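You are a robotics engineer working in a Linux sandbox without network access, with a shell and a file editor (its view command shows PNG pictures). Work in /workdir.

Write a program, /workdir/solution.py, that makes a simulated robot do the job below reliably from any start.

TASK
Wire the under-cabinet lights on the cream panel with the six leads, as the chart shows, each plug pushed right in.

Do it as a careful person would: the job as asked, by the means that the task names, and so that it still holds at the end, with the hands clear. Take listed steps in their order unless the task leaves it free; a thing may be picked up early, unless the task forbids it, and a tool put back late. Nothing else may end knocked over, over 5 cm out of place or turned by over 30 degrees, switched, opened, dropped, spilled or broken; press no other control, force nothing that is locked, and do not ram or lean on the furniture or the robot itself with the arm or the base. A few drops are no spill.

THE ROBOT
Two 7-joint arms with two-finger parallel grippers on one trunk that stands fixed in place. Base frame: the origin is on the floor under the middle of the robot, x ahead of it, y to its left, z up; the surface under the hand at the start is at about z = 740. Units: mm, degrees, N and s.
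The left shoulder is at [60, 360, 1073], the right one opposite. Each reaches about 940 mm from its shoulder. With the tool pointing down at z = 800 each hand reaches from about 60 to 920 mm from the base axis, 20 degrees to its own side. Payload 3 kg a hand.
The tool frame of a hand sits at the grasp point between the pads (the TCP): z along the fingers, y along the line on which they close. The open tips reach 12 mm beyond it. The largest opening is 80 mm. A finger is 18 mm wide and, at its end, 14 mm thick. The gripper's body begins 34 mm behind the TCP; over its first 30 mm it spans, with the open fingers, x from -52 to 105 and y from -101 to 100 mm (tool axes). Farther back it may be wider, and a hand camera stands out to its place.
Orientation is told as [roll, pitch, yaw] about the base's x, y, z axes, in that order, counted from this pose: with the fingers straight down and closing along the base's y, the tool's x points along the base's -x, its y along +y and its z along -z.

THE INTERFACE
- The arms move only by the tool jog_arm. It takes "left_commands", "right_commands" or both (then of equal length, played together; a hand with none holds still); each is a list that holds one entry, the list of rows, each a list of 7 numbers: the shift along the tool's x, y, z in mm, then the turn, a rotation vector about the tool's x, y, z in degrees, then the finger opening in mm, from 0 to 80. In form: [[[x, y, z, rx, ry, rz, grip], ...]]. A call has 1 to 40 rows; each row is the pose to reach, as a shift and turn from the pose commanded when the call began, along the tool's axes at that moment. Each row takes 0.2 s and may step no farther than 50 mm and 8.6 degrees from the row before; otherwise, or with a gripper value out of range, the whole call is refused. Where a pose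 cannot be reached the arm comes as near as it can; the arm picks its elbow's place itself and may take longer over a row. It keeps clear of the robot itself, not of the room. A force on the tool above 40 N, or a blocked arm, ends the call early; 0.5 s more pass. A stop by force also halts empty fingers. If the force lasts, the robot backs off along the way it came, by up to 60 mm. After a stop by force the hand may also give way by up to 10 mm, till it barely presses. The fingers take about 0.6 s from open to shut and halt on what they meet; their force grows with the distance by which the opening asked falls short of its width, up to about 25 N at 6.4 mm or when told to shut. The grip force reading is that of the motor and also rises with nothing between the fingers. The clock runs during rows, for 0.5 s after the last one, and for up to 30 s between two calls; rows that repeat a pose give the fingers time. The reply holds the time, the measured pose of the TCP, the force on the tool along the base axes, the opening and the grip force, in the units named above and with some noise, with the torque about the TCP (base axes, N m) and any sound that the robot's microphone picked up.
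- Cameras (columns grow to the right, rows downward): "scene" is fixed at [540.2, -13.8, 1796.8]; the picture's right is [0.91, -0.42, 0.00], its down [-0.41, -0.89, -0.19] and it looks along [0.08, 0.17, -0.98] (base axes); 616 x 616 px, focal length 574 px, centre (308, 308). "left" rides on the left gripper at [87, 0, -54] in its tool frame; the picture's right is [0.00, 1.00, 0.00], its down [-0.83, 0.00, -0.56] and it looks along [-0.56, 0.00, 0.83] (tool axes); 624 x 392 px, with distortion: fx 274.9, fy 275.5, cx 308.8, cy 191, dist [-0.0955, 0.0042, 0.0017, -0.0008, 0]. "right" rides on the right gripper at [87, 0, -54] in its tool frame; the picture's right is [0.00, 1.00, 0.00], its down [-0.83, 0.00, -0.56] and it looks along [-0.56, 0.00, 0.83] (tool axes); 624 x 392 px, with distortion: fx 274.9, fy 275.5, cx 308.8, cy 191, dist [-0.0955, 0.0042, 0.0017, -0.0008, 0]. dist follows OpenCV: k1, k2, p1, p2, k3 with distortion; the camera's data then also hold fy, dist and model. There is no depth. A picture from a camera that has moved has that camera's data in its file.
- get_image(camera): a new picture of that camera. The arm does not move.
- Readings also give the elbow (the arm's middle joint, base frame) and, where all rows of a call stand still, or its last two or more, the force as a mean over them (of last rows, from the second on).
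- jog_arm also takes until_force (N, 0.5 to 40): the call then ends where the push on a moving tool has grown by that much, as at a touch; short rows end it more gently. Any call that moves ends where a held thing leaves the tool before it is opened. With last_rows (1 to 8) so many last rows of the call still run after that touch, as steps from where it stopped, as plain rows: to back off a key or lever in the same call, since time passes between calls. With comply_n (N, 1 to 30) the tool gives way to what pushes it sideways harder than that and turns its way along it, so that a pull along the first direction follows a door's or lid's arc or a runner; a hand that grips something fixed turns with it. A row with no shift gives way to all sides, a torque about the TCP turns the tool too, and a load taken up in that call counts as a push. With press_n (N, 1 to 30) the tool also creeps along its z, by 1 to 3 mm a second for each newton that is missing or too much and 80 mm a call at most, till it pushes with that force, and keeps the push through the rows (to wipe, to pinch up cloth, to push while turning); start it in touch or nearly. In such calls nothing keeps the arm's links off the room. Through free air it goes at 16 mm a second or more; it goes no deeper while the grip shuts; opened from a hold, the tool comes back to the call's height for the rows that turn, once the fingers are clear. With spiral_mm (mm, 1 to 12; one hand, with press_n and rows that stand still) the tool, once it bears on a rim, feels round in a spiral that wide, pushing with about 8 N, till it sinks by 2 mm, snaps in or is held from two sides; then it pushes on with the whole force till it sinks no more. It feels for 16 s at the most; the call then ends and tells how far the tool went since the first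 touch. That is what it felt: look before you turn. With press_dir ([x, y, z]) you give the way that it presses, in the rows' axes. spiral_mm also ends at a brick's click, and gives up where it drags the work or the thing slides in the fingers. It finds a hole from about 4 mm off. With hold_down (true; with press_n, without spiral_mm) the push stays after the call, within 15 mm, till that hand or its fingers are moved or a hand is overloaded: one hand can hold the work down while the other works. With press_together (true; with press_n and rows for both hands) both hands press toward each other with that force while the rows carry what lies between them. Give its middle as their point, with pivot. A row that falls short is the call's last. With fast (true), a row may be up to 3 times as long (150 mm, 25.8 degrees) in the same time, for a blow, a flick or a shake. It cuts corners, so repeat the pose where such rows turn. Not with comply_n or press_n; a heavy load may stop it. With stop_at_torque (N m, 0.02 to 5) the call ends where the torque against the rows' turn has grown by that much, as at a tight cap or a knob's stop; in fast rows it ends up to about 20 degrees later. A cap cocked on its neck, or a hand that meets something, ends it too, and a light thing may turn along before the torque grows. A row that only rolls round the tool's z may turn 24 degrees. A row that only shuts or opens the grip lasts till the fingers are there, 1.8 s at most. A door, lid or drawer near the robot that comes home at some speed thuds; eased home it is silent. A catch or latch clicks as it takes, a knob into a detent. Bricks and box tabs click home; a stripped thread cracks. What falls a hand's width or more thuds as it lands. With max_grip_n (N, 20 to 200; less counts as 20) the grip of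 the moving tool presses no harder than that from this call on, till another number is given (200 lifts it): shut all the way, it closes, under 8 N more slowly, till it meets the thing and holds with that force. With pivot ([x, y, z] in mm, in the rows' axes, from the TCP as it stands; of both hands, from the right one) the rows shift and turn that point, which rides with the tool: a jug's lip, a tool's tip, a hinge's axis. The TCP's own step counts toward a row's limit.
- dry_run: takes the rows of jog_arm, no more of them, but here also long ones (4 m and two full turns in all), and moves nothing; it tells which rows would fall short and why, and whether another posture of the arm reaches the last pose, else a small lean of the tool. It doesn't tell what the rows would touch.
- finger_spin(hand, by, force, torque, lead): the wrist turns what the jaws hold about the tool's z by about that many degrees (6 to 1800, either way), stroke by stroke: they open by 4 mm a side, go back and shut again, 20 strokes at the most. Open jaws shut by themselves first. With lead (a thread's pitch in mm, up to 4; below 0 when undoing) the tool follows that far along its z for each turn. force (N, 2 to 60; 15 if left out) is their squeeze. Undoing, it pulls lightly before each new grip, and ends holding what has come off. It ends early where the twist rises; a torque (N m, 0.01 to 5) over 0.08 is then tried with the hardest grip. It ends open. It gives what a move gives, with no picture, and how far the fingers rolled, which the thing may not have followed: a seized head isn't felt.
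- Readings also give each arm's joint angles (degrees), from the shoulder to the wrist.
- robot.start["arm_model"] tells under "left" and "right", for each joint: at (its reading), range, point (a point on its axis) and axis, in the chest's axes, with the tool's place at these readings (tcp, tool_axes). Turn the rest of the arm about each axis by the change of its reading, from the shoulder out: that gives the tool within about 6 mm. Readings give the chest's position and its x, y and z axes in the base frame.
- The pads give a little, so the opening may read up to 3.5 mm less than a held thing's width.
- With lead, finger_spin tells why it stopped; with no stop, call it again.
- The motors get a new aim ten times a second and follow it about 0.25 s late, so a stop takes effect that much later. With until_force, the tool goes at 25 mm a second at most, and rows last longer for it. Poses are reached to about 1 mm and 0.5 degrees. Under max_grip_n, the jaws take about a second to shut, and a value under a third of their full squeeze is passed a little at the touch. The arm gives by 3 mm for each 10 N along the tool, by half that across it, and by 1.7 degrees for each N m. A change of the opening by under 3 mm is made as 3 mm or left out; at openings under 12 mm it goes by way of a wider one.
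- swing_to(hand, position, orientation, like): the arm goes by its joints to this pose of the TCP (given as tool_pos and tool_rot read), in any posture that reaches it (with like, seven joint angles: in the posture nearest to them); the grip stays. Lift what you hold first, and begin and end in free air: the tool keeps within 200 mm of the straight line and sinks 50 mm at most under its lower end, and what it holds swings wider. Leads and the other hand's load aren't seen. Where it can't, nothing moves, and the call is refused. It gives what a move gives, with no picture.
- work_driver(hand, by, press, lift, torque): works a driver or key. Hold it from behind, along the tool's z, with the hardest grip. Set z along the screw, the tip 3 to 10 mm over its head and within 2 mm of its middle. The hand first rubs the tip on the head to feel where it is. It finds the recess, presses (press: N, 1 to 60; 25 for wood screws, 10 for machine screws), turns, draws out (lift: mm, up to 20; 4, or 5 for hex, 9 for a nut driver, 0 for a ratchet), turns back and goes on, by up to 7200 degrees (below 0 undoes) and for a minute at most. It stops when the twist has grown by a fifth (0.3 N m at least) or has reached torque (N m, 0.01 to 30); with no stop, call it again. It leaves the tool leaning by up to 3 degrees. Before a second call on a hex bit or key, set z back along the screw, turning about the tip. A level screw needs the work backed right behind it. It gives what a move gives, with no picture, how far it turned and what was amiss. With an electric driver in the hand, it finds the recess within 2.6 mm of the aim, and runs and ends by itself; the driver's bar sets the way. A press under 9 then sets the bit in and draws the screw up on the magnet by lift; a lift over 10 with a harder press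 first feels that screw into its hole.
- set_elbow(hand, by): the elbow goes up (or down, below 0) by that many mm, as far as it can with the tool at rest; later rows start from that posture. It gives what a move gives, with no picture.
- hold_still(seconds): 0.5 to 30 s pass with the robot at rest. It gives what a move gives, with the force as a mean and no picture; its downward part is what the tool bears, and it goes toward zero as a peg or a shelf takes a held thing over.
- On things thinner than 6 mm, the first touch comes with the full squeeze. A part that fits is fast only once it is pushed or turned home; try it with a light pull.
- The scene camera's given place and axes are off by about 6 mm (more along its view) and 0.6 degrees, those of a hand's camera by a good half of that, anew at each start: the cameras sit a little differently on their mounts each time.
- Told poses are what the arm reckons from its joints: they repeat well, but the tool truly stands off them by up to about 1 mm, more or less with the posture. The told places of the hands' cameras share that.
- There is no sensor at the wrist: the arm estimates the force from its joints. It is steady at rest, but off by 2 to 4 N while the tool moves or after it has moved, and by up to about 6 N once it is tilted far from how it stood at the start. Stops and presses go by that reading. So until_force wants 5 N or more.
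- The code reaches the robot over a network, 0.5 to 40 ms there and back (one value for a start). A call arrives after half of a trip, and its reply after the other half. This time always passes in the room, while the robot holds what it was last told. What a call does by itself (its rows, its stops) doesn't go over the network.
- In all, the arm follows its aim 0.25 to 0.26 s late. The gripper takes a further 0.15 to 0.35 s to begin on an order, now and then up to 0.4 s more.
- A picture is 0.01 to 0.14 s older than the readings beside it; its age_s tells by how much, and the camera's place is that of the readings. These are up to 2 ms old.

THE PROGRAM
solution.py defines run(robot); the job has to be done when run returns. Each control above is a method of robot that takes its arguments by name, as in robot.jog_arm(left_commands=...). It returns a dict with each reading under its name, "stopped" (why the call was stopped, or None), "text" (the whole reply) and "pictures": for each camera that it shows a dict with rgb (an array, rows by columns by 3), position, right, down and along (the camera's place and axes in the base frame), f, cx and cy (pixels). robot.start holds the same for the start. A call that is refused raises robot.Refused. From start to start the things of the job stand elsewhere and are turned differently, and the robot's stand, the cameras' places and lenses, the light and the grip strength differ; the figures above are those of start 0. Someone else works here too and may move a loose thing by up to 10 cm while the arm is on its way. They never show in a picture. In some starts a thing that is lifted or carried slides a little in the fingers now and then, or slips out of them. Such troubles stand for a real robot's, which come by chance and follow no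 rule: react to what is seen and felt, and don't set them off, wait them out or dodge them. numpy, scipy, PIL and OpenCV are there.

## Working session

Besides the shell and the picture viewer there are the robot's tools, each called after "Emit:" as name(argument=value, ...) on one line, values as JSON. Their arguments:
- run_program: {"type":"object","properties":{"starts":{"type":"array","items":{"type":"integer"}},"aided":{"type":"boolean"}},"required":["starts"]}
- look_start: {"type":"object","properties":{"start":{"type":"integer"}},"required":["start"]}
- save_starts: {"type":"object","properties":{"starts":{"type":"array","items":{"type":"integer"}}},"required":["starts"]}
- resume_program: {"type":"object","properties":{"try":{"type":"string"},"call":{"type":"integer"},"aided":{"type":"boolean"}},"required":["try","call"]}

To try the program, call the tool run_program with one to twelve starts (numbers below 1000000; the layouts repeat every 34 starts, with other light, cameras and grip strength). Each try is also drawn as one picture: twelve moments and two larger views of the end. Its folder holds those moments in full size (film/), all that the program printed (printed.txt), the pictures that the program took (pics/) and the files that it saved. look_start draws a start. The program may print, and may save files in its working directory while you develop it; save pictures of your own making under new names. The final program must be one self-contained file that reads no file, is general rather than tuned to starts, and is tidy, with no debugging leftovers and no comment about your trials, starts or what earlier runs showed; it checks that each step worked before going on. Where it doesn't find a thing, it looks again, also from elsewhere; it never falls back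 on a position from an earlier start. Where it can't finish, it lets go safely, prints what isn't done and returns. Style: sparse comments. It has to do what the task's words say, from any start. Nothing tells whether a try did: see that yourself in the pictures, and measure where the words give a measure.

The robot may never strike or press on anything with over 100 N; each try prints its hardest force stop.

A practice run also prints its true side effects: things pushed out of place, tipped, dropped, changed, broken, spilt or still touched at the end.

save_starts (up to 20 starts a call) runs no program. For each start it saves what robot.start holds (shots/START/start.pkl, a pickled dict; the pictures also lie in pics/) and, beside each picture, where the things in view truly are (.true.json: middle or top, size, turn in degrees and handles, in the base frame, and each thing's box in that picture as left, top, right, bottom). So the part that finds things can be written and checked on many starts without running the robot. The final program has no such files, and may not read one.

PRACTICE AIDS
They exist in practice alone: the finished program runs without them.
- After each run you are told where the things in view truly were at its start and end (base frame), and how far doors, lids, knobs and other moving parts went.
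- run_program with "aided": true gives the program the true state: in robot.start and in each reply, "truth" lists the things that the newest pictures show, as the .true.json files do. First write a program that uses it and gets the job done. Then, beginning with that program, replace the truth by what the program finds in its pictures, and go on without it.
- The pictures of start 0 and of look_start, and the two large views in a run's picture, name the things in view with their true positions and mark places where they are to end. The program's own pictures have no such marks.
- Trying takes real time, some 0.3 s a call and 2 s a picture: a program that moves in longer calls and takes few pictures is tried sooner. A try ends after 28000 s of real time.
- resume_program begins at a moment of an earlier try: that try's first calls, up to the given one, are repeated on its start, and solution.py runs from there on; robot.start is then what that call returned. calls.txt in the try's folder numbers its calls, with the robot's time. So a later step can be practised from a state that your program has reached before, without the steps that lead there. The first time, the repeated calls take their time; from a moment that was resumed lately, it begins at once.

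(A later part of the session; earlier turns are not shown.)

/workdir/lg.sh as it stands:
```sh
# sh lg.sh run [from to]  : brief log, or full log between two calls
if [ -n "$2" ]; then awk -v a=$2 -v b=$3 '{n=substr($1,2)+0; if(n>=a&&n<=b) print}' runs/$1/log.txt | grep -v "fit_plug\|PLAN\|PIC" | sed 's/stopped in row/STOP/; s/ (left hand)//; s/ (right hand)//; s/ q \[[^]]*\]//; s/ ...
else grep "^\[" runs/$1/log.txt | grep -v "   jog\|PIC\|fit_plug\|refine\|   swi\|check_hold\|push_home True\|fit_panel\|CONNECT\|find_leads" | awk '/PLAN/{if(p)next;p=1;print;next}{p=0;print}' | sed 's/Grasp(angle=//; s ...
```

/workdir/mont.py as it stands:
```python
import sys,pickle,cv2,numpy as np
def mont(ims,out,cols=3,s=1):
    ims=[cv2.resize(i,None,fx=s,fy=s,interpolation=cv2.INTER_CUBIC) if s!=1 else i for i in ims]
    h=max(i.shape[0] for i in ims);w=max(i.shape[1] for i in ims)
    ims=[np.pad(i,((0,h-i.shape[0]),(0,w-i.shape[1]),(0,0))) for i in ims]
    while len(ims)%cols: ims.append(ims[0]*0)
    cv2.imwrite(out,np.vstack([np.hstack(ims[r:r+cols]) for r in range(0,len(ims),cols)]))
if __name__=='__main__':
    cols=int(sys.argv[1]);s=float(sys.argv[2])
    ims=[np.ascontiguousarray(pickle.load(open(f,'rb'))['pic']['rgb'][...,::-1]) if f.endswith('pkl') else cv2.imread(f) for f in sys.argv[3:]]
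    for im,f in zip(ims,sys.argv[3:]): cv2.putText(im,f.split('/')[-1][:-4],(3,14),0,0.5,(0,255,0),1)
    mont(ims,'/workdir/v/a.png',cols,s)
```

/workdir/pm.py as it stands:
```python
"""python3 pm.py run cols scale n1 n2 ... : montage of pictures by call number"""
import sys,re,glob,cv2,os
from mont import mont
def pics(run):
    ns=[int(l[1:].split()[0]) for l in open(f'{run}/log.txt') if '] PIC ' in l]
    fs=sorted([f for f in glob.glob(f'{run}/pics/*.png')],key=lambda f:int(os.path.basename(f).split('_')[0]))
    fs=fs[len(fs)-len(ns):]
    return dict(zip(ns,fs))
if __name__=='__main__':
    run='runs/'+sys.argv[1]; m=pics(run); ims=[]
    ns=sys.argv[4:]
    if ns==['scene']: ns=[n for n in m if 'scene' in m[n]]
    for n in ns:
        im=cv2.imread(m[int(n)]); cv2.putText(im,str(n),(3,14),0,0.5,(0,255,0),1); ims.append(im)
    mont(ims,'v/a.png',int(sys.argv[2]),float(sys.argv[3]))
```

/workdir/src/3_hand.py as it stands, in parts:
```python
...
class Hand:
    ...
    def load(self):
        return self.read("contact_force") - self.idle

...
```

Emit:
run_program(starts=[112,113,114,115,116,117,118,119], aided=true)

```text
start 112: the program ran to its end; ended at 834 s after 570 calls; force stops 0; side effects: none; picture: runs/034_start112/film.png
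truly, at the start (base frame, mm): red supply lead middle [570.0, 345.0, 749.0]; red supply plug middle [570.0, 511.0, 754.0], turned -75.0 degrees; red supply plug middle [570.0, 179.0, 754.0], turned -52.0 degrees; red supply lead middle [622.0, 345.0, 749.0]; red supply plug middle [622.0, 511.0, 754.0], turned -75.0 degrees; red supply plug middle [622.0, 179.0, 754.0], turned -53.0 degrees; grey sensor lead middle [674.0, 345.0, 749.0]; grey sensor plug middle [674.0, 513.0, 754.0], turned -79.0 degrees; grey sensor plug middle [674.0, 177.0, 754.0], turned -57.0 degrees; white lamp lead middle [570.0, -85.0, 749.0]; white lamp plug middle [570.0, 80.0, 754.0], turned -71.0 degrees; white lamp plug middle [570.0, -250.0, 754.0], turned -59.0 degrees; white lamp lead middle [622.0, -85.0, 749.0]; white lamp plug middle [622.0, 80.0, 754.0], turned -71.0 degrees; white lamp plug middle [622.0, -250.0, 754.0], turned -59.0 degrees; white lamp lead middle [674.0, -85.0, 749.0]
truly, at the end (base frame, mm): red supply lead middle [570.0, 345.0, 749.0]; red supply plug middle [570.0, 511.0, 754.0], turned 58.0 degrees; red supply plug middle [570.0, 179.0, 754.0], turned -172.0 degrees; red supply lead middle [798.0, 148.0, 795.0]; red supply plug middle [815.0, 134.0, 790.0], turned 0.0 degrees; red supply plug middle [774.0, 257.0, 767.0], turned -42.0 degrees; grey sensor lead middle [674.0, 345.0, 749.0]; grey sensor plug middle [674.0, 513.0, 754.0], turned 4.0 degrees; grey sensor plug middle [674.0, 177.0, 754.0], turned -137.0 degrees; white lamp lead middle [780.0, 52.0, 832.0]; white lamp plug middle [815.0, 94.0, 791.0], turned -90.0 degrees; white lamp plug middle [745.0, 111.0, 790.0], turned -91.0 degrees; white lamp lead middle [822.0, -16.0, 875.0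]; white lamp plug middle [815.0, 54.0, 791.0], turned -89.0 degrees; white lamp plug middle [813.0, -57.0, 791.0], turned -90.0 degrees; white lamp lead middle [789.0, -71.0, 869.0]
BLACK PUCK: dropped
BAR: dropped
DIMMER OUT: dropped
DIMMER OUT: no room to take the plug
DIMMER OUT: no room to take the plug
DIMMER OUT: a red plug was not found
DIMMER OUT: the fingers closed to 15.3 mm
FAILED DIMMER OUT

start 113: the program ran to its end; ended at 941 s after 632 calls; force stops 0; side effects: none; picture: runs/034_start113/film.png
truly, at the start (base frame, mm): red supply lead middle [570.0, 345.0, 749.0]; red supply plug middle [570.0, 511.0, 754.0], turned -75.0 degrees; red supply plug middle [570.0, 179.0, 754.0], turned -52.0 degrees; red supply lead middle [622.0, 345.0, 749.0]; red supply plug middle [622.0, 511.0, 754.0], turned -75.0 degrees; red supply plug middle [622.0, 179.0, 754.0], turned -53.0 degrees; grey sensor lead middle [674.0, 345.0, 749.0]; grey sensor plug middle [674.0, 513.0, 754.0], turned -79.0 degrees; grey sensor plug middle [674.0, 177.0, 754.0], turned -57.0 degrees; white lamp lead middle [570.0, -85.0, 749.0]; white lamp plug middle [570.0, 80.0, 754.0], turned -71.0 degrees; white lamp plug middle [570.0, -250.0, 754.0], turned -59.0 degrees; white lamp lead middle [622.0, -85.0, 749.0]; white lamp plug middle [622.0, 80.0, 754.0], turned -71.0 degrees; white lamp plug middle [622.0, -250.0, 754.0], turned -59.0 degrees; white lamp lead middle [674.0, -85.0, 749.0]
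truly, at the end (base frame, mm): red supply lead middle [813.0, 292.0, 821.0]; red supply plug middle [814.0, 400.0, 790.0], turned -60.0 degrees; red supply plug middle [766.0, 273.0, 764.0], turned -171.0 degrees; red supply lead middle [824.0, 152.0, 828.0]; red supply plug middle [814.0, 135.0, 790.0], turned -1.0 degrees; red supply plug middle [814.0, 222.0, 790.0], turned -106.0 degrees; grey sensor lead middle [674.0, 345.0, 749.0]; grey sensor plug middle [673.0, 513.0, 754.0], turned -110.0 degrees; grey sensor plug middle [674.0, 177.0, 754.0], turned -7.0 degrees; white lamp lead middle [780.0, 54.0, 829.0]; white lamp plug middle [814.0, 95.0, 791.0], turned -89.0 degrees; white lamp plug middle [744.0, 112.0, 790.0], turned -91.0 degrees; white lamp lead middle [821.0, -13.0, 876.0]; white lamp plug middle [815.0, 56.0, 791.0], turned -88.0 degrees; white lamp plug middle [813.0, -55.0, 791.0], turned -91.0 degrees; white lamp lead middle [788.0, -69.0, 869.0]
BLACK PUCK: dropped
BAR: dropped
DIMMER OUT: the plug is no longer where it was
DIMMER IN: dropped
DIMMER IN: no room to take the plug
DIMMER IN: a red plug was not found
FAILED DIMMER IN

start 114: the program ran to its end; ended at 433 s after 315 calls; force stops 0; side effects: none; picture: runs/034_start114/film.png
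truly, at the start (base frame, mm): red supply lead middle [570.0, 345.0, 749.0]; red supply plug middle [570.0, 511.0, 754.0], turned -75.0 degrees; red supply plug middle [570.0, 179.0, 754.0], turned -53.0 degrees; red supply lead middle [622.0, 345.0, 749.0]; red supply plug middle [622.0, 511.0, 754.0], turned -75.0 degrees; red supply plug middle [622.0, 179.0, 754.0], turned -53.0 degrees; grey sensor lead middle [674.0, 345.0, 749.0]; grey sensor plug middle [674.0, 513.0, 754.0], turned -79.0 degrees; grey sensor plug middle [674.0, 177.0, 754.0], turned -57.0 degrees; white lamp lead middle [570.0, -85.0, 749.0]; white lamp plug middle [570.0, 80.0, 754.0], turned -71.0 degrees; white lamp plug middle [570.0, -251.0, 754.0], turned -59.0 degrees; white lamp lead middle [622.0, -85.0, 749.0]; white lamp plug middle [622.0, 80.0, 754.0], turned -71.0 degrees; white lamp plug middle [622.0, -251.0, 754.0], turned -59.0 degrees; white lamp lead middle [674.0, -85.0, 749.0]
truly, at the end (base frame, mm): red supply lead middle [570.0, 345.0, 749.0]; red supply plug middle [570.0, 511.0, 754.0], turned -179.0 degrees; red supply plug middle [570.0, 179.0, 754.0], turned -10.0 degrees; red supply lead middle [622.0, 345.0, 749.0]; red supply plug middle [622.0, 511.0, 754.0], turned -154.0 degrees; red supply plug middle [622.0, 179.0, 754.0], turned 5.0 degrees; grey sensor lead middle [674.0, 345.0, 749.0]; grey sensor plug middle [674.0, 513.0, 754.0], turned -163.0 degrees; grey sensor plug middle [674.0, 177.0, 754.0], turned 2.0 degrees; white lamp lead middle [755.0, 16.0, 774.0]; white lamp plug middle [824.0, 148.0, 791.0], turned -96.0 degrees; white lamp plug middle [638.0, -96.0, 754.0], turned -84.0 degrees; white lamp lead middle [814.0, -15.0, 876.0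]; white lamp plug middle [815.0, 55.0, 791.0], turned -90.0 degrees; white lamp plug middle [813.0, -55.0, 791.0], turned -91.0 degrees; white lamp lead middle [786.0, -70.0, 869.0]
SPLITTER A: dropped
SPLITTER A: a white plug was not found
SPLITTER A: a white plug was not found
FAILED: lost

start 115: the program ran to its end; ended at 616 s after 409 calls; force stops 0; side effects: none; picture: runs/034_start115/film.png
truly, at the start (base frame, mm): red supply lead middle [570.0, 345.0, 749.0]; red supply plug middle [570.0, 511.0, 754.0], turned -75.0 degrees; red supply plug middle [570.0, 179.0, 754.0], turned -53.0 degrees; red supply lead middle [622.0, 345.0, 749.0]; red supply plug middle [622.0, 511.0, 754.0], turned -75.0 degrees; red supply plug middle [622.0, 179.0, 754.0], turned -53.0 degrees; grey sensor lead middle [674.0, 345.0, 749.0]; grey sensor plug middle [674.0, 513.0, 754.0], turned -79.0 degrees; grey sensor plug middle [674.0, 177.0, 754.0], turned -57.0 degrees; white lamp lead middle [570.0, -85.0, 749.0]; white lamp plug middle [570.0, 80.0, 754.0], turned -71.0 degrees; white lamp plug middle [570.0, -251.0, 754.0], turned -59.0 degrees; white lamp lead middle [622.0, -85.0, 749.0]; white lamp plug middle [622.0, 80.0, 754.0], turned -71.0 degrees; white lamp plug middle [622.0, -251.0, 754.0], turned -59.0 degrees; white lamp lead middle [674.0, -85.0, 749.0]
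truly, at the end (base frame, mm): red supply lead middle [570.0, 345.0, 749.0]; red supply plug middle [570.0, 511.0, 754.0], turned -4.0 degrees; red supply plug middle [570.0, 179.0, 754.0], turned 161.0 degrees; red supply lead middle [883.0, 149.0, 818.0]; red supply plug middle [886.0, 184.0, 751.0], turned -75.0 degrees; red supply plug middle [814.0, 134.0, 790.0], turned -90.0 degrees; grey sensor lead middle [674.0, 345.0, 749.0]; grey sensor plug middle [674.0, 513.0, 754.0], turned -25.0 degrees; grey sensor plug middle [673.0, 177.0, 754.0], turned -170.0 degrees; white lamp lead middle [772.0, 49.0, 840.0]; white lamp plug middle [814.0, 94.0, 791.0], turned -90.0 degrees; white lamp plug middle [744.0, 111.0, 791.0], turned 90.0 degrees; white lamp lead middle [826.0, -13.0, 875.0]; white lamp plug middle [814.0, 54.0, 791.0], turned -89.0 degrees; white lamp plug middle [812.0, -56.0, 791.0], turned -91.0 degrees; white lamp lead middle [788.0, -72.0, 869.0]
SPLITTER IN: dropped
DIMMER OUT: no room to take the plug
DIMMER OUT: no room to take the plug
DIMMER OUT: no room to take the plug
DIMMER OUT: no room to take the plug
DIMMER OUT: no room to take the plug
DIMMER OUT: no room to take the plug
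DIMMER OUT: no room to take the plug
DIMMER OUT: no room to take the plug
DIMMER OUT: no room to take the plug
FAILED DIMMER OUT

start 116: the program ran to its end; ended at 452 s after 312 calls; force stops 0; side effects: none; picture: runs/034_start116/film.png
truly, at the start (base frame, mm): red supply lead middle [570.0, 345.0, 749.0]; red supply plug middle [570.0, 511.0, 754.0], turned -75.0 degrees; red supply plug middle [570.0, 179.0, 754.0], turned -52.0 degrees; red supply lead middle [622.0, 345.0, 749.0]; red supply plug middle [622.0, 511.0, 754.0], turned -75.0 degrees; red supply plug middle [622.0, 179.0, 754.0], turned -53.0 degrees; grey sensor lead middle [674.0, 345.0, 749.0]; grey sensor plug middle [674.0, 513.0, 754.0], turned -79.0 degrees; grey sensor plug middle [674.0, 177.0, 754.0], turned -57.0 degrees; white lamp lead middle [570.0, -85.0, 749.0]; white lamp plug middle [570.0, 80.0, 754.0], turned -71.0 degrees; white lamp plug middle [570.0, -250.0, 754.0], turned -59.0 degrees; white lamp lead middle [622.0, -85.0, 749.0]; white lamp plug middle [622.0, 80.0, 754.0], turned -71.0 degrees; white lamp plug middle [622.0, -250.0, 754.0], turned -59.0 degrees; white lamp lead middle [674.0, -85.0, 749.0]
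truly, at the end (base frame, mm): red supply lead middle [570.0, 345.0, 749.0]; red supply plug middle [570.0, 511.0, 754.0], turned 36.0 degrees; red supply plug middle [570.0, 179.0, 754.0], turned 155.0 degrees; red supply lead middle [639.0, 350.0, 749.0]; red supply plug middle [623.0, 512.0, 754.0], turned -82.0 degrees; red supply plug middle [624.0, 186.0, 754.0], turned -67.0 degrees; grey sensor lead middle [814.0, 98.0, 779.0]; grey sensor plug middle [704.0, 156.0, 757.0], turned -66.0 degrees; grey sensor plug middle [795.0, 2.0, 786.0], turned 6.0 degrees; white lamp lead middle [570.0, -85.0, 749.0]; white lamp plug middle [570.0, 80.0, 754.0], turned 35.0 degrees; white lamp plug middle [570.0, -251.0, 754.0], turned 110.0 degrees; white lamp lead middle [659.0, 116.0, 753.0]; white lamp plug middle [614.0, 269.0, 756.0], turned 39.0 degrees; white lamp plug middle [688.0, -47.0, 754.0], turned -164.0 degrees; white lamp lead middle [674.0, -85.0, 749.0]
SPLITTER C: the plug is out of reach
SPLITTER C: the plug is no longer where it was
SPLITTER C: the plug did not go in
SPLITTER C: the plug did not go in
SPLITTER C: dropped
SPLITTER C: the plug did not go in
SPLITTER C: the plug did not go in
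FAILED SPLITTER C

start 117: the program ran to its end; ended at 461 s after 326 calls; force stops 0; side effects: none; picture: runs/034_start117/film.png
truly, at the start (base frame, mm): red supply lead middle [570.0, 345.0, 749.0]; red supply plug middle [570.0, 511.0, 754.0], turned -75.0 degrees; red supply plug middle [570.0, 179.0, 754.0], turned -52.0 degrees; red supply lead middle [622.0, 345.0, 749.0]; red supply plug middle [622.0, 511.0, 754.0], turned -75.0 degrees; red supply plug middle [622.0, 179.0, 754.0], turned -53.0 degrees; grey sensor lead middle [674.0, 345.0, 749.0]; grey sensor plug middle [674.0, 513.0, 754.0], turned -79.0 degrees; grey sensor plug middle [674.0, 177.0, 754.0], turned -57.0 degrees; white lamp lead middle [570.0, -85.0, 749.0]; white lamp plug middle [570.0, 80.0, 754.0], turned -71.0 degrees; white lamp plug middle [570.0, -250.0, 754.0], turned -59.0 degrees; white lamp lead middle [622.0, -85.0, 749.0]; white lamp plug middle [622.0, 80.0, 754.0], turned -71.0 degrees; white lamp plug middle [622.0, -250.0, 754.0], turned -59.0 degrees; white lamp lead middle [674.0, -85.0, 749.0]
truly, at the end (base frame, mm): red supply lead middle [526.0, 268.0, 749.0]; red supply plug middle [543.0, 433.0, 754.0], turned -96.0 degrees; red supply plug middle [508.0, 103.0, 754.0], turned -68.0 degrees; red supply lead middle [577.0, 263.0, 749.0]; red supply plug middle [594.0, 428.0, 754.0], turned -107.0 degrees; red supply plug middle [560.0, 98.0, 754.0], turned -68.0 degrees; grey sensor lead middle [632.0, 261.0, 749.0]; grey sensor plug middle [646.0, 429.0, 754.0], turned -43.0 degrees; grey sensor plug middle [615.0, 93.0, 754.0], turned -158.0 degrees; white lamp lead middle [744.0, -82.0, 780.0]; white lamp plug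 middle [753.0, -131.0, 767.0], turned 118.0 degrees; white lamp plug middle [613.0, -125.0, 755.0], turned 33.0 degrees; white lamp lead middle [816.0, -25.0, 766.0]; white lamp plug middle [737.0, -47.0, 791.0], turned -95.0 degrees; white lamp plug middle [839.0, -89.0, 746.0], turned -20.0 degrees; white lamp lead middle [673.0, -186.0, 784.0]
BRASS PUCK: dropped
BLACK PUCK: the plug is out of reach
BLACK PUCK: the plug is out of reach
BLACK PUCK: dropped
BLACK PUCK: the fingers met something on the way down
BLACK PUCK: the fingers met something on the way down
FAILED BLACK PUCK

start 118: the program ran to its end; ended at 346 s after 240 calls; force stops 0; side effects: none; picture: runs/034_start118/film.png
truly, at the start (base frame, mm): red supply lead middle [570.0, 345.0, 749.0]; red supply plug middle [570.0, 511.0, 754.0], turned -75.0 degrees; red supply plug middle [570.0, 179.0, 754.0], turned -52.0 degrees; red supply lead middle [622.0, 345.0, 749.0]; red supply plug middle [622.0, 511.0, 754.0], turned -75.0 degrees; red supply plug middle [622.0, 179.0, 754.0], turned -53.0 degrees; grey sensor lead middle [674.0, 345.0, 749.0]; grey sensor plug middle [674.0, 513.0, 754.0], turned -79.0 degrees; grey sensor plug middle [674.0, 177.0, 754.0], turned -57.0 degrees; white lamp lead middle [570.0, -85.0, 749.0]; white lamp plug middle [570.0, 80.0, 754.0], turned -71.0 degrees; white lamp plug middle [570.0, -250.0, 754.0], turned -59.0 degrees; white lamp lead middle [622.0, -85.0, 749.0]; white lamp plug middle [622.0, 80.0, 754.0], turned -71.0 degrees; white lamp plug middle [622.0, -250.0, 754.0], turned -59.0 degrees; white lamp lead middle [674.0, -85.0, 749.0]
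truly, at the end (base frame, mm): red supply lead middle [570.0, 345.0, 749.0]; red supply plug middle [569.0, 511.0, 754.0], turned -161.0 degrees; red supply plug middle [569.0, 180.0, 754.0], turned -128.0 degrees; red supply lead middle [622.0, 345.0, 749.0]; red supply plug middle [621.0, 511.0, 754.0], turned -137.0 degrees; red supply plug middle [621.0, 180.0, 754.0], turned -144.0 degrees; grey sensor lead middle [674.0, 345.0, 749.0]; grey sensor plug middle [673.0, 513.0, 754.0], turned -134.0 degrees; grey sensor plug middle [673.0, 177.0, 754.0], turned -83.0 degrees; white lamp lead middle [569.0, -84.0, 749.0]; white lamp plug middle [569.0, 81.0, 754.0], turned -150.0 degrees; white lamp plug middle [568.0, -250.0, 754.0], turned -43.0 degrees; white lamp lead middle [762.0, -38.0, 818.0]; white lamp plug middle [813.0, 55.0, 791.0], turned -90.0 degrees; white lamp plug middle [805.0, -97.0, 778.0], turned -74.0 degrees; white lamp lead middle [761.0, -86.0, 791.0]
BRASS PUCK: dropped
BRASS PUCK: a white plug was not found
BRASS PUCK: a white plug was not found
FAILED: lost

start 119: the program ran to its end; ended at 661 s after 463 calls; force stops 0; side effects: none; picture: runs/034_start119/film.png
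truly, at the start (base frame, mm): red supply lead middle [570.0, 345.0, 749.0]; red supply plug middle [570.0, 511.0, 754.0], turned -75.0 degrees; red supply plug middle [570.0, 179.0, 754.0], turned -53.0 degrees; red supply lead middle [622.0, 345.0, 749.0]; red supply plug middle [622.0, 511.0, 754.0], turned -75.0 degrees; red supply plug middle [622.0, 179.0, 754.0], turned -53.0 degrees; grey sensor lead middle [674.0, 345.0, 749.0]; grey sensor plug middle [674.0, 513.0, 754.0], turned -79.0 degrees; grey sensor plug middle [674.0, 177.0, 754.0], turned -57.0 degrees; white lamp lead middle [570.0, -85.0, 749.0]; white lamp plug middle [570.0, 80.0, 754.0], turned -71.0 degrees; white lamp plug middle [570.0, -251.0, 754.0], turned -59.0 degrees; white lamp lead middle [622.0, -85.0, 749.0]; white lamp plug middle [622.0, 80.0, 754.0], turned -71.0 degrees; white lamp plug middle [622.0, -251.0, 754.0], turned -59.0 degrees; white lamp lead middle [674.0, -85.0, 749.0]
truly, at the end (base frame, mm): red supply lead middle [570.0, 345.0, 749.0]; red supply plug middle [570.0, 511.0, 754.0], turned -140.0 degrees; red supply plug middle [570.0, 179.0, 754.0], turned -9.0 degrees; red supply lead middle [857.0, 111.0, 783.0]; red supply plug middle [825.0, 122.0, 786.0], turned -81.0 degrees; red supply plug middle [775.0, 131.0, 775.0], turned 149.0 degrees; grey sensor lead middle [674.0, 345.0, 749.0]; grey sensor plug middle [674.0, 513.0, 754.0], turned -103.0 degrees; grey sensor plug middle [674.0, 177.0, 754.0], turned -40.0 degrees; white lamp lead middle [779.0, 62.0, 861.0]; white lamp plug middle [816.0, 96.0, 791.0], turned -89.0 degrees; white lamp plug middle [746.0, 113.0, 790.0], turned 89.0 degrees; white lamp lead middle [825.0, -12.0, 876.0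]; white lamp plug middle [816.0, 56.0, 791.0], turned -88.0 degrees; white lamp plug middle [814.0, -55.0, 791.0], turned -90.0 degrees; white lamp lead middle [789.0, -70.0, 869.0]
BAR: the fingers closed to 11.3 mm
BAR: the plug is no longer where it was
SPLITTER IN: dropped
SPLITTER IN: dropped
SPLITTER IN: a red plug was not found
SPLITTER IN: a red plug was not found
FAILED: lost
```

```bash
cd /workdir; grep "find_leads\|fit_panel" runs/034_start116/log.txt | cut -c1-420 | head -5; sh lg.sh 034_start116 | head -40
```

```text
[12 21s] fit_panel [814.1 134.2 775.5] -0.50 [4.42, -0.1, 4.86, -0.62, -0.3, 0.11] 20  (1.4)
[23 36s] fit_panel [816.  135.7 779.3] -0.05 [-0.18, 0.26, -1.13, -0.02, -0.24, 0.37] 14  (0.9)
[44 56s] find_leads red [572.1 185.4] | red [624.1 185.4] | white [ 571.7 -250.6] | white [572.   81.4] | white [ 623.7 -250.6] | white [624.   81.4] | white [ 675.7 -250.7] | white [676.   81.3] (0.7)
[93 126s] fit_panel [815.7 130.7 774.8] -0.49 [4.42, -0.1, 4.86, -0.62, -0.3, 0.11] 4 ['SPLITTER B', 'SPLITTER C', 'BRASS PUCK', 'SPLITTER C'] (0.3)
[151 213s] fit_panel [816.4 132.  775.3] -0.56 [4.42, -0.1, 4.86, -0.62, -0.3, 0.11] 4 ['SPLITTER C', 'BRASS PUCK', 'SPLITTER B', 'SPLITTER C'] (0.2)
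[48 58s] locate left [671.9 79.5 750.5] yaw 89.6 (0.6)
[48 58s] PLAN 39.7 36, back=24, skew=0 seat [16.4]
[48 58s] plan_move 45.1 [574.9 479.6 750.5] yaw 108.0 90, back=15, skew=0 (0.2)
[49 60s] TROUBLE the plug is out of reach
[56 68s] locate left [674.4 178.7 750.5] yaw -90.3 (0.5)
[56 68s] PLAN inf None seat [15.8]
[56 68s] plan_move 39.6 [622.6 390.6 750.5] yaw 99.0 90, back=15, skew=0 (0.2)
[58 73s] TROUBLE the plug is no longer where it was
[64 80s] locate left [673.6 178.8 753.2] yaw -89.0 el -1.8 roll 4.8 (0.5)
[64 80s] PLAN 34.7 36, back=24, skew=0 seat [15.8]
[64 80s] plan_move 39.6 [622.6 390.6 750.5] yaw 99.0 90, back=15, skew=0 (0.2)
[81 109s] locate left [609.8 384.6 752.6] yaw 119.3 el -1.7 roll -1.2 (0.6)
[81 109s] PLAN 16.9 36, back=24, skew=0 seat [16.9]
[87 118s] INSERT SPLITTER C lean 90 13.6
[126 172s] push_home False off [ 0.2 -4.9 5.3] (0.1)
[127 176s] TROUBLE the plug did not go in
[139 196s] locate left [606.2 389.9 756.4] yaw 112.9 el -17.6 roll 0.3 (0.7)
[139 196s] PLAN 29.3 36, back=24, skew=0 seat [29.3]
[145 205s] INSERT SPLITTER C lean 90 14.1
[184 260s] push_home False off [-0.4 -4.4 5. ] (0.1)
[185 263s] TROUBLE the plug did not go in
[202 287s] locate left [601.5 392.4 755.8] yaw 84.3 el -12.8 roll -4.0 (1.4)
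[202 287s] PLAN 27.1 36, back=24, skew=0 seat [27.1]
[202 287s] plan_move 61.7 [618.4 -20.6 750.3] yaw -114.0 90, back=15, skew=0 (0.2)
[208 297s] INSERT SPLITTER C lean 89 14.3
[213 306s] DROP 1.10 [814.3 21.8 852.8]
[214 306s] TROUBLE dropped
[228 320s] locate left [621.2 77.1 750.3] yaw 89.6 (1.0)
[228 320s] PLAN 39.4 36, back=24, skew=0 seat [16.3]
[234 330s] INSERT SPLITTER C lean 89 15.8
[248 351s] push_home False off [5.9 4.9 9.4] (0.1)
[252 358s] TROUBLE the plug did not go in
[264 377s] locate left [614.8 79.7 748.8] yaw 101.9 el -0.0 roll 90.0 (0.6)
[264 377s] PLAN 4.8 45, back=21, skew=0 seat [2.4]
[270 386s] INSERT SPLITTER C lean 179 2.2
[285 410s] push_home False off [-5.1 -1.2 8.2] (0.1)
[289 417s] TROUBLE the plug did not go in
[301 435s] locate left [614. 90.1 756.8] yaw 151.0 el -15.9 roll 89.6 (0.8)
[301 435s] PLAN 4.3 50, back=21, skew=0 seat [4.3]
[301 435s] plan_move 10.2 [616.1 266.6 748.4] yaw 129.0 el 0.0 roll 90.0 90, back=15, skew=0 (0.2)
```

```bash
cd /workdir && sh lg.sh 034_start117 | head -50; grep "fit_panel" runs/034_start117/log.txt | cut -c1-200
```

```text
[36 59s] locate left [674.2 78.4 753.9] yaw 90.0 (0.5)
[36 59s] PLAN 37.6 36, back=24, skew=0 seat [13.5]
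[36 59s] plan_move 37.2 [676.6 64.9 753.9] yaw 90.0 90, back=15, skew=0 (0.1)
[42 69s] INSERT SPLITTER C lean 90 12.2
[66 106s] HEIGHT [ 0.1 0. -1.2] [-3.1 -1.4 32.3] 8.3 snap
[68 110s] press True (0.0)
[70 112s] DONE SPLITTER C lean/side/z [1.5 1.5 0.3] real 164
[74 116s] locate left [622.3 78.3 753.9] yaw 90.5 (0.5)
[74 116s] PLAN 5.7 41, back=21, skew=12 seat [2.8]
[80 125s] INSERT SPLITTER B lean 90 2.6
[104 167s] HEIGHT [ 1. 1.2 -0.9] [-1.4 -0.2 30.8] 8.6 snap
[106 170s] press True (0.0)
[108 172s] DONE SPLITTER B lean/side/z [2.6 2.3 0.8] real 277
[115 183s] locate right [ 664.2 -151.8 754.3] yaw -138.4 (0.5)
[115 183s] PLAN 35.9 50, back=24, skew=0 seat [0.9]
[115 183s] plan_move 18.8 [ 614.2 -104.1 754.3] yaw -154.0 90, back=15, skew=0 (0.3)
[130 202s] locate right [ 614.7 -104.6 754.3] yaw -153.6 (0.4)
[130 202s] PLAN 7.8 45, back=21, skew=0 seat [0.9]
[136 210s] INSERT BRASS PUCK lean 270 0.4
[141 218s] DROP 0.35 [732.6 -66.6 876.4]
[142 218s] TROUBLE dropped
[156 232s] locate right [609.7 -25.8 752.3] yaw 56.8 el 0.0 roll 90.0 (1.3)
[156 232s] PLAN 6.6 45, back=21, skew=-12 seat [2.8]
[156 232s] plan_move 25.9 [ 632. -123.9 752.3] yaw -148.0 el 0.0 roll 90.0 90, back=15, skew=0, flip=True) (0.8)
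[175 263s] locate right [ 585.3 -207.4 752.3] yaw -160.4 el 0.0 roll 90.0 (0.5)
[175 263s] PLAN 3.8 45, back=21, skew=0 seat [2.8]
[181 271s] INSERT BRASS PUCK lean 180 2.0
[192 286s] push_home False off [-0.3 -0.1 -5.2] (0.0)
[196 293s] HEIGHT [ 0.2 0.5 -4.9] [ 0.1 -1.4 -2.2] 8.3 
[198 295s] press False (0.0)
[200 298s] DONE BRASS PUCK lean/side/z [ 2.8 0.1 -5.3] real 490
[204 301s] locate right [500.8 5.8 754.3] yaw 84.4 (0.4)
[204 301s] PLAN inf None seat [0.4]
[204 301s] plan_move 16.7 [615.6 175.7 754.3] yaw 128.0 90, back=15, skew=0, flip=True) (0.4)
[222 330s] locate left [616.4 174.3 759. ] yaw 117.2 el -6.7 roll -4.3 (0.6)
[222 330s] plan_move 9.3 [633.5 195.5 753.9] yaw 122.0 90, back=15, skew=0 (0.1)
[238 351s] locate left [632.6 196.7 753.9] yaw 115.5 (0.5)
[238 351s] plan_move 17.0 [600. 154.1 753.9] yaw 134.0 90, back=15, skew=0 (0.3)
[256 377s] locate right [601.1 158.2 754.3] yaw 136.3 (0.5)
[256 377s] PLAN 5.3 45, back=24, skew=-12 seat [0.4]
[257 379s] TROUBLE the plug is out of reach
[263 384s] locate right [600.9 158.2 754.3] yaw 136.5 (0.7)
[263 384s] PLAN 5.3 45, back=24, skew=-12 seat [0.4]
[264 386s] TROUBLE the plug is out of reach
[270 391s] locate right [600.9 158.2 754.3] yaw 136.3 (0.7)
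[270 391s] PLAN 5.3 45, back=24, skew=-12 seat [0.4]
[270 391s] plan_move 22.3 [580.9 -88.5 754.3] yaw -169.0 90, back=15, skew=0 (0.8)
[286 415s] locate right [585.5 -89.2 752.3] yaw -157.7 el -0.0 roll 90.0 (0.5)
[286 415s] PLAN 4.1 45, back=21, skew=0 seat [2.6]
[292 423s] INSERT BLACK PUCK lean 180 2.3
[12 20s] fit_panel [815.3 133.7 778.9] 0.01 [1.43, -1.94, 2.24, -0.01, 0.25, 0.04] 25  (1.5)
[24 42s] fit_panel [817.4 135.7 779.3] -0.12 [-1.18, -0.44, -4.04, 0.01, 0.02, 0.16] 13  (0.7)
[48 76s] fit_panel [815.9 133.7 778.9] -0.24 [1.43, -1.94, 2.24, -0.01, 0.25, 0.04] 5 ['SPLITTER B', 'SPLITTER C', 'BRASS PUCK', 'SPLITTER B', 'SPLITTER C'] (0.2)
[86 132s] fit_panel [815.1 133.6 778.6] -0.23 [1.43, -1.94, 2.24, -0.01, 0.25, 0.04] 3 ['SPLITTER B', 'SPLITTER A', 'SPLITTER B'] (0.3)
[187 278s] fit_panel [815.1 133.6 779.3] -0.23 [-1.18, -0.44, -4.04, 0.01, 0.02, 0.16] 0 [] (0.1)
```

```bash
cd /workdir && python3 - <<'E'
import pickle
for r in ('034_start117','034_start116'):
    ev=pickle.load(open(f'/workdir/runs/{r}/ev.pkl','rb')); last=None
    for e in ev:
        if e[0]=='pic' and e[4]:
            c=[e[4][i]['centre'] for i in (1,2,8)]
            if c!=last and e[1]<200: print(r,e[1],e[2],c)
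            last=c
E
python3 pm.py 034_start116 3 0.7 4 6 8 10 12 26
```

```text
034_start117 4 left [[570.0, 511.0, 754.0], [570.0, 179.0, 754.0], [674.0, 177.0, 754.0]]
034_start117 113 right [[569.0, 511.0, 754.0], [569.0, 180.0, 754.0], [673.0, 177.0, 754.0]]
034_start117 149 right [[543.0, 433.0, 754.0], [508.0, 103.0, 754.0], [612.0, 90.0, 754.0]]
034_start116 4 left [[570.0, 511.0, 754.0], [570.0, 179.0, 754.0], [674.0, 177.0, 754.0]]
034_start116 79 left [[570.0, 511.0, 754.0], [570.0, 179.0, 754.0], [608.0, 388.0, 754.0]]
034_start116 88 left [[570.0, 511.0, 754.0], [570.0, 179.0, 754.0], [608.0, 388.0, 794.0]]
034_start116 91 left [[570.0, 511.0, 754.0], [570.0, 179.0, 754.0], [816.0, 17.0, 862.0]]
034_start116 93 left [[570.0, 511.0, 754.0], [570.0, 179.0, 754.0], [816.0, 17.0, 828.0]]
034_start116 128 left [[570.0, 511.0, 754.0], [570.0, 179.0, 754.0], [816.0, 11.0, 816.0]]
034_start116 137 left [[570.0, 511.0, 754.0], [570.0, 179.0, 754.0], [605.0, 393.0, 758.0]]
034_start116 146 left [[570.0, 511.0, 754.0], [570.0, 179.0, 754.0], [605.0, 393.0, 797.0]]
034_start116 149 left [[570.0, 511.0, 754.0], [570.0, 179.0, 754.0], [814.0, 12.0, 861.0]]
034_start116 151 left [[570.0, 511.0, 754.0], [570.0, 179.0, 754.0], [815.0, 13.0, 827.0]]
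034_start116 186 left [[570.0, 511.0, 754.0], [570.0, 179.0, 754.0], [816.0, 12.0, 816.0]]
034_start116 195 left [[570.0, 511.0, 754.0], [570.0, 179.0, 754.0], [601.0, 395.0, 758.0]]Traceback (most recent call last):
  File "/workdir/pm.py", line 14, in <module>
    im=cv2.imread(m[int(n)]); cv2.putText(im,str(n),(3,14),0,0.5,(0,255,0),1); ims.append(im)
                  ~^^^^^^^^
KeyError: 26
```

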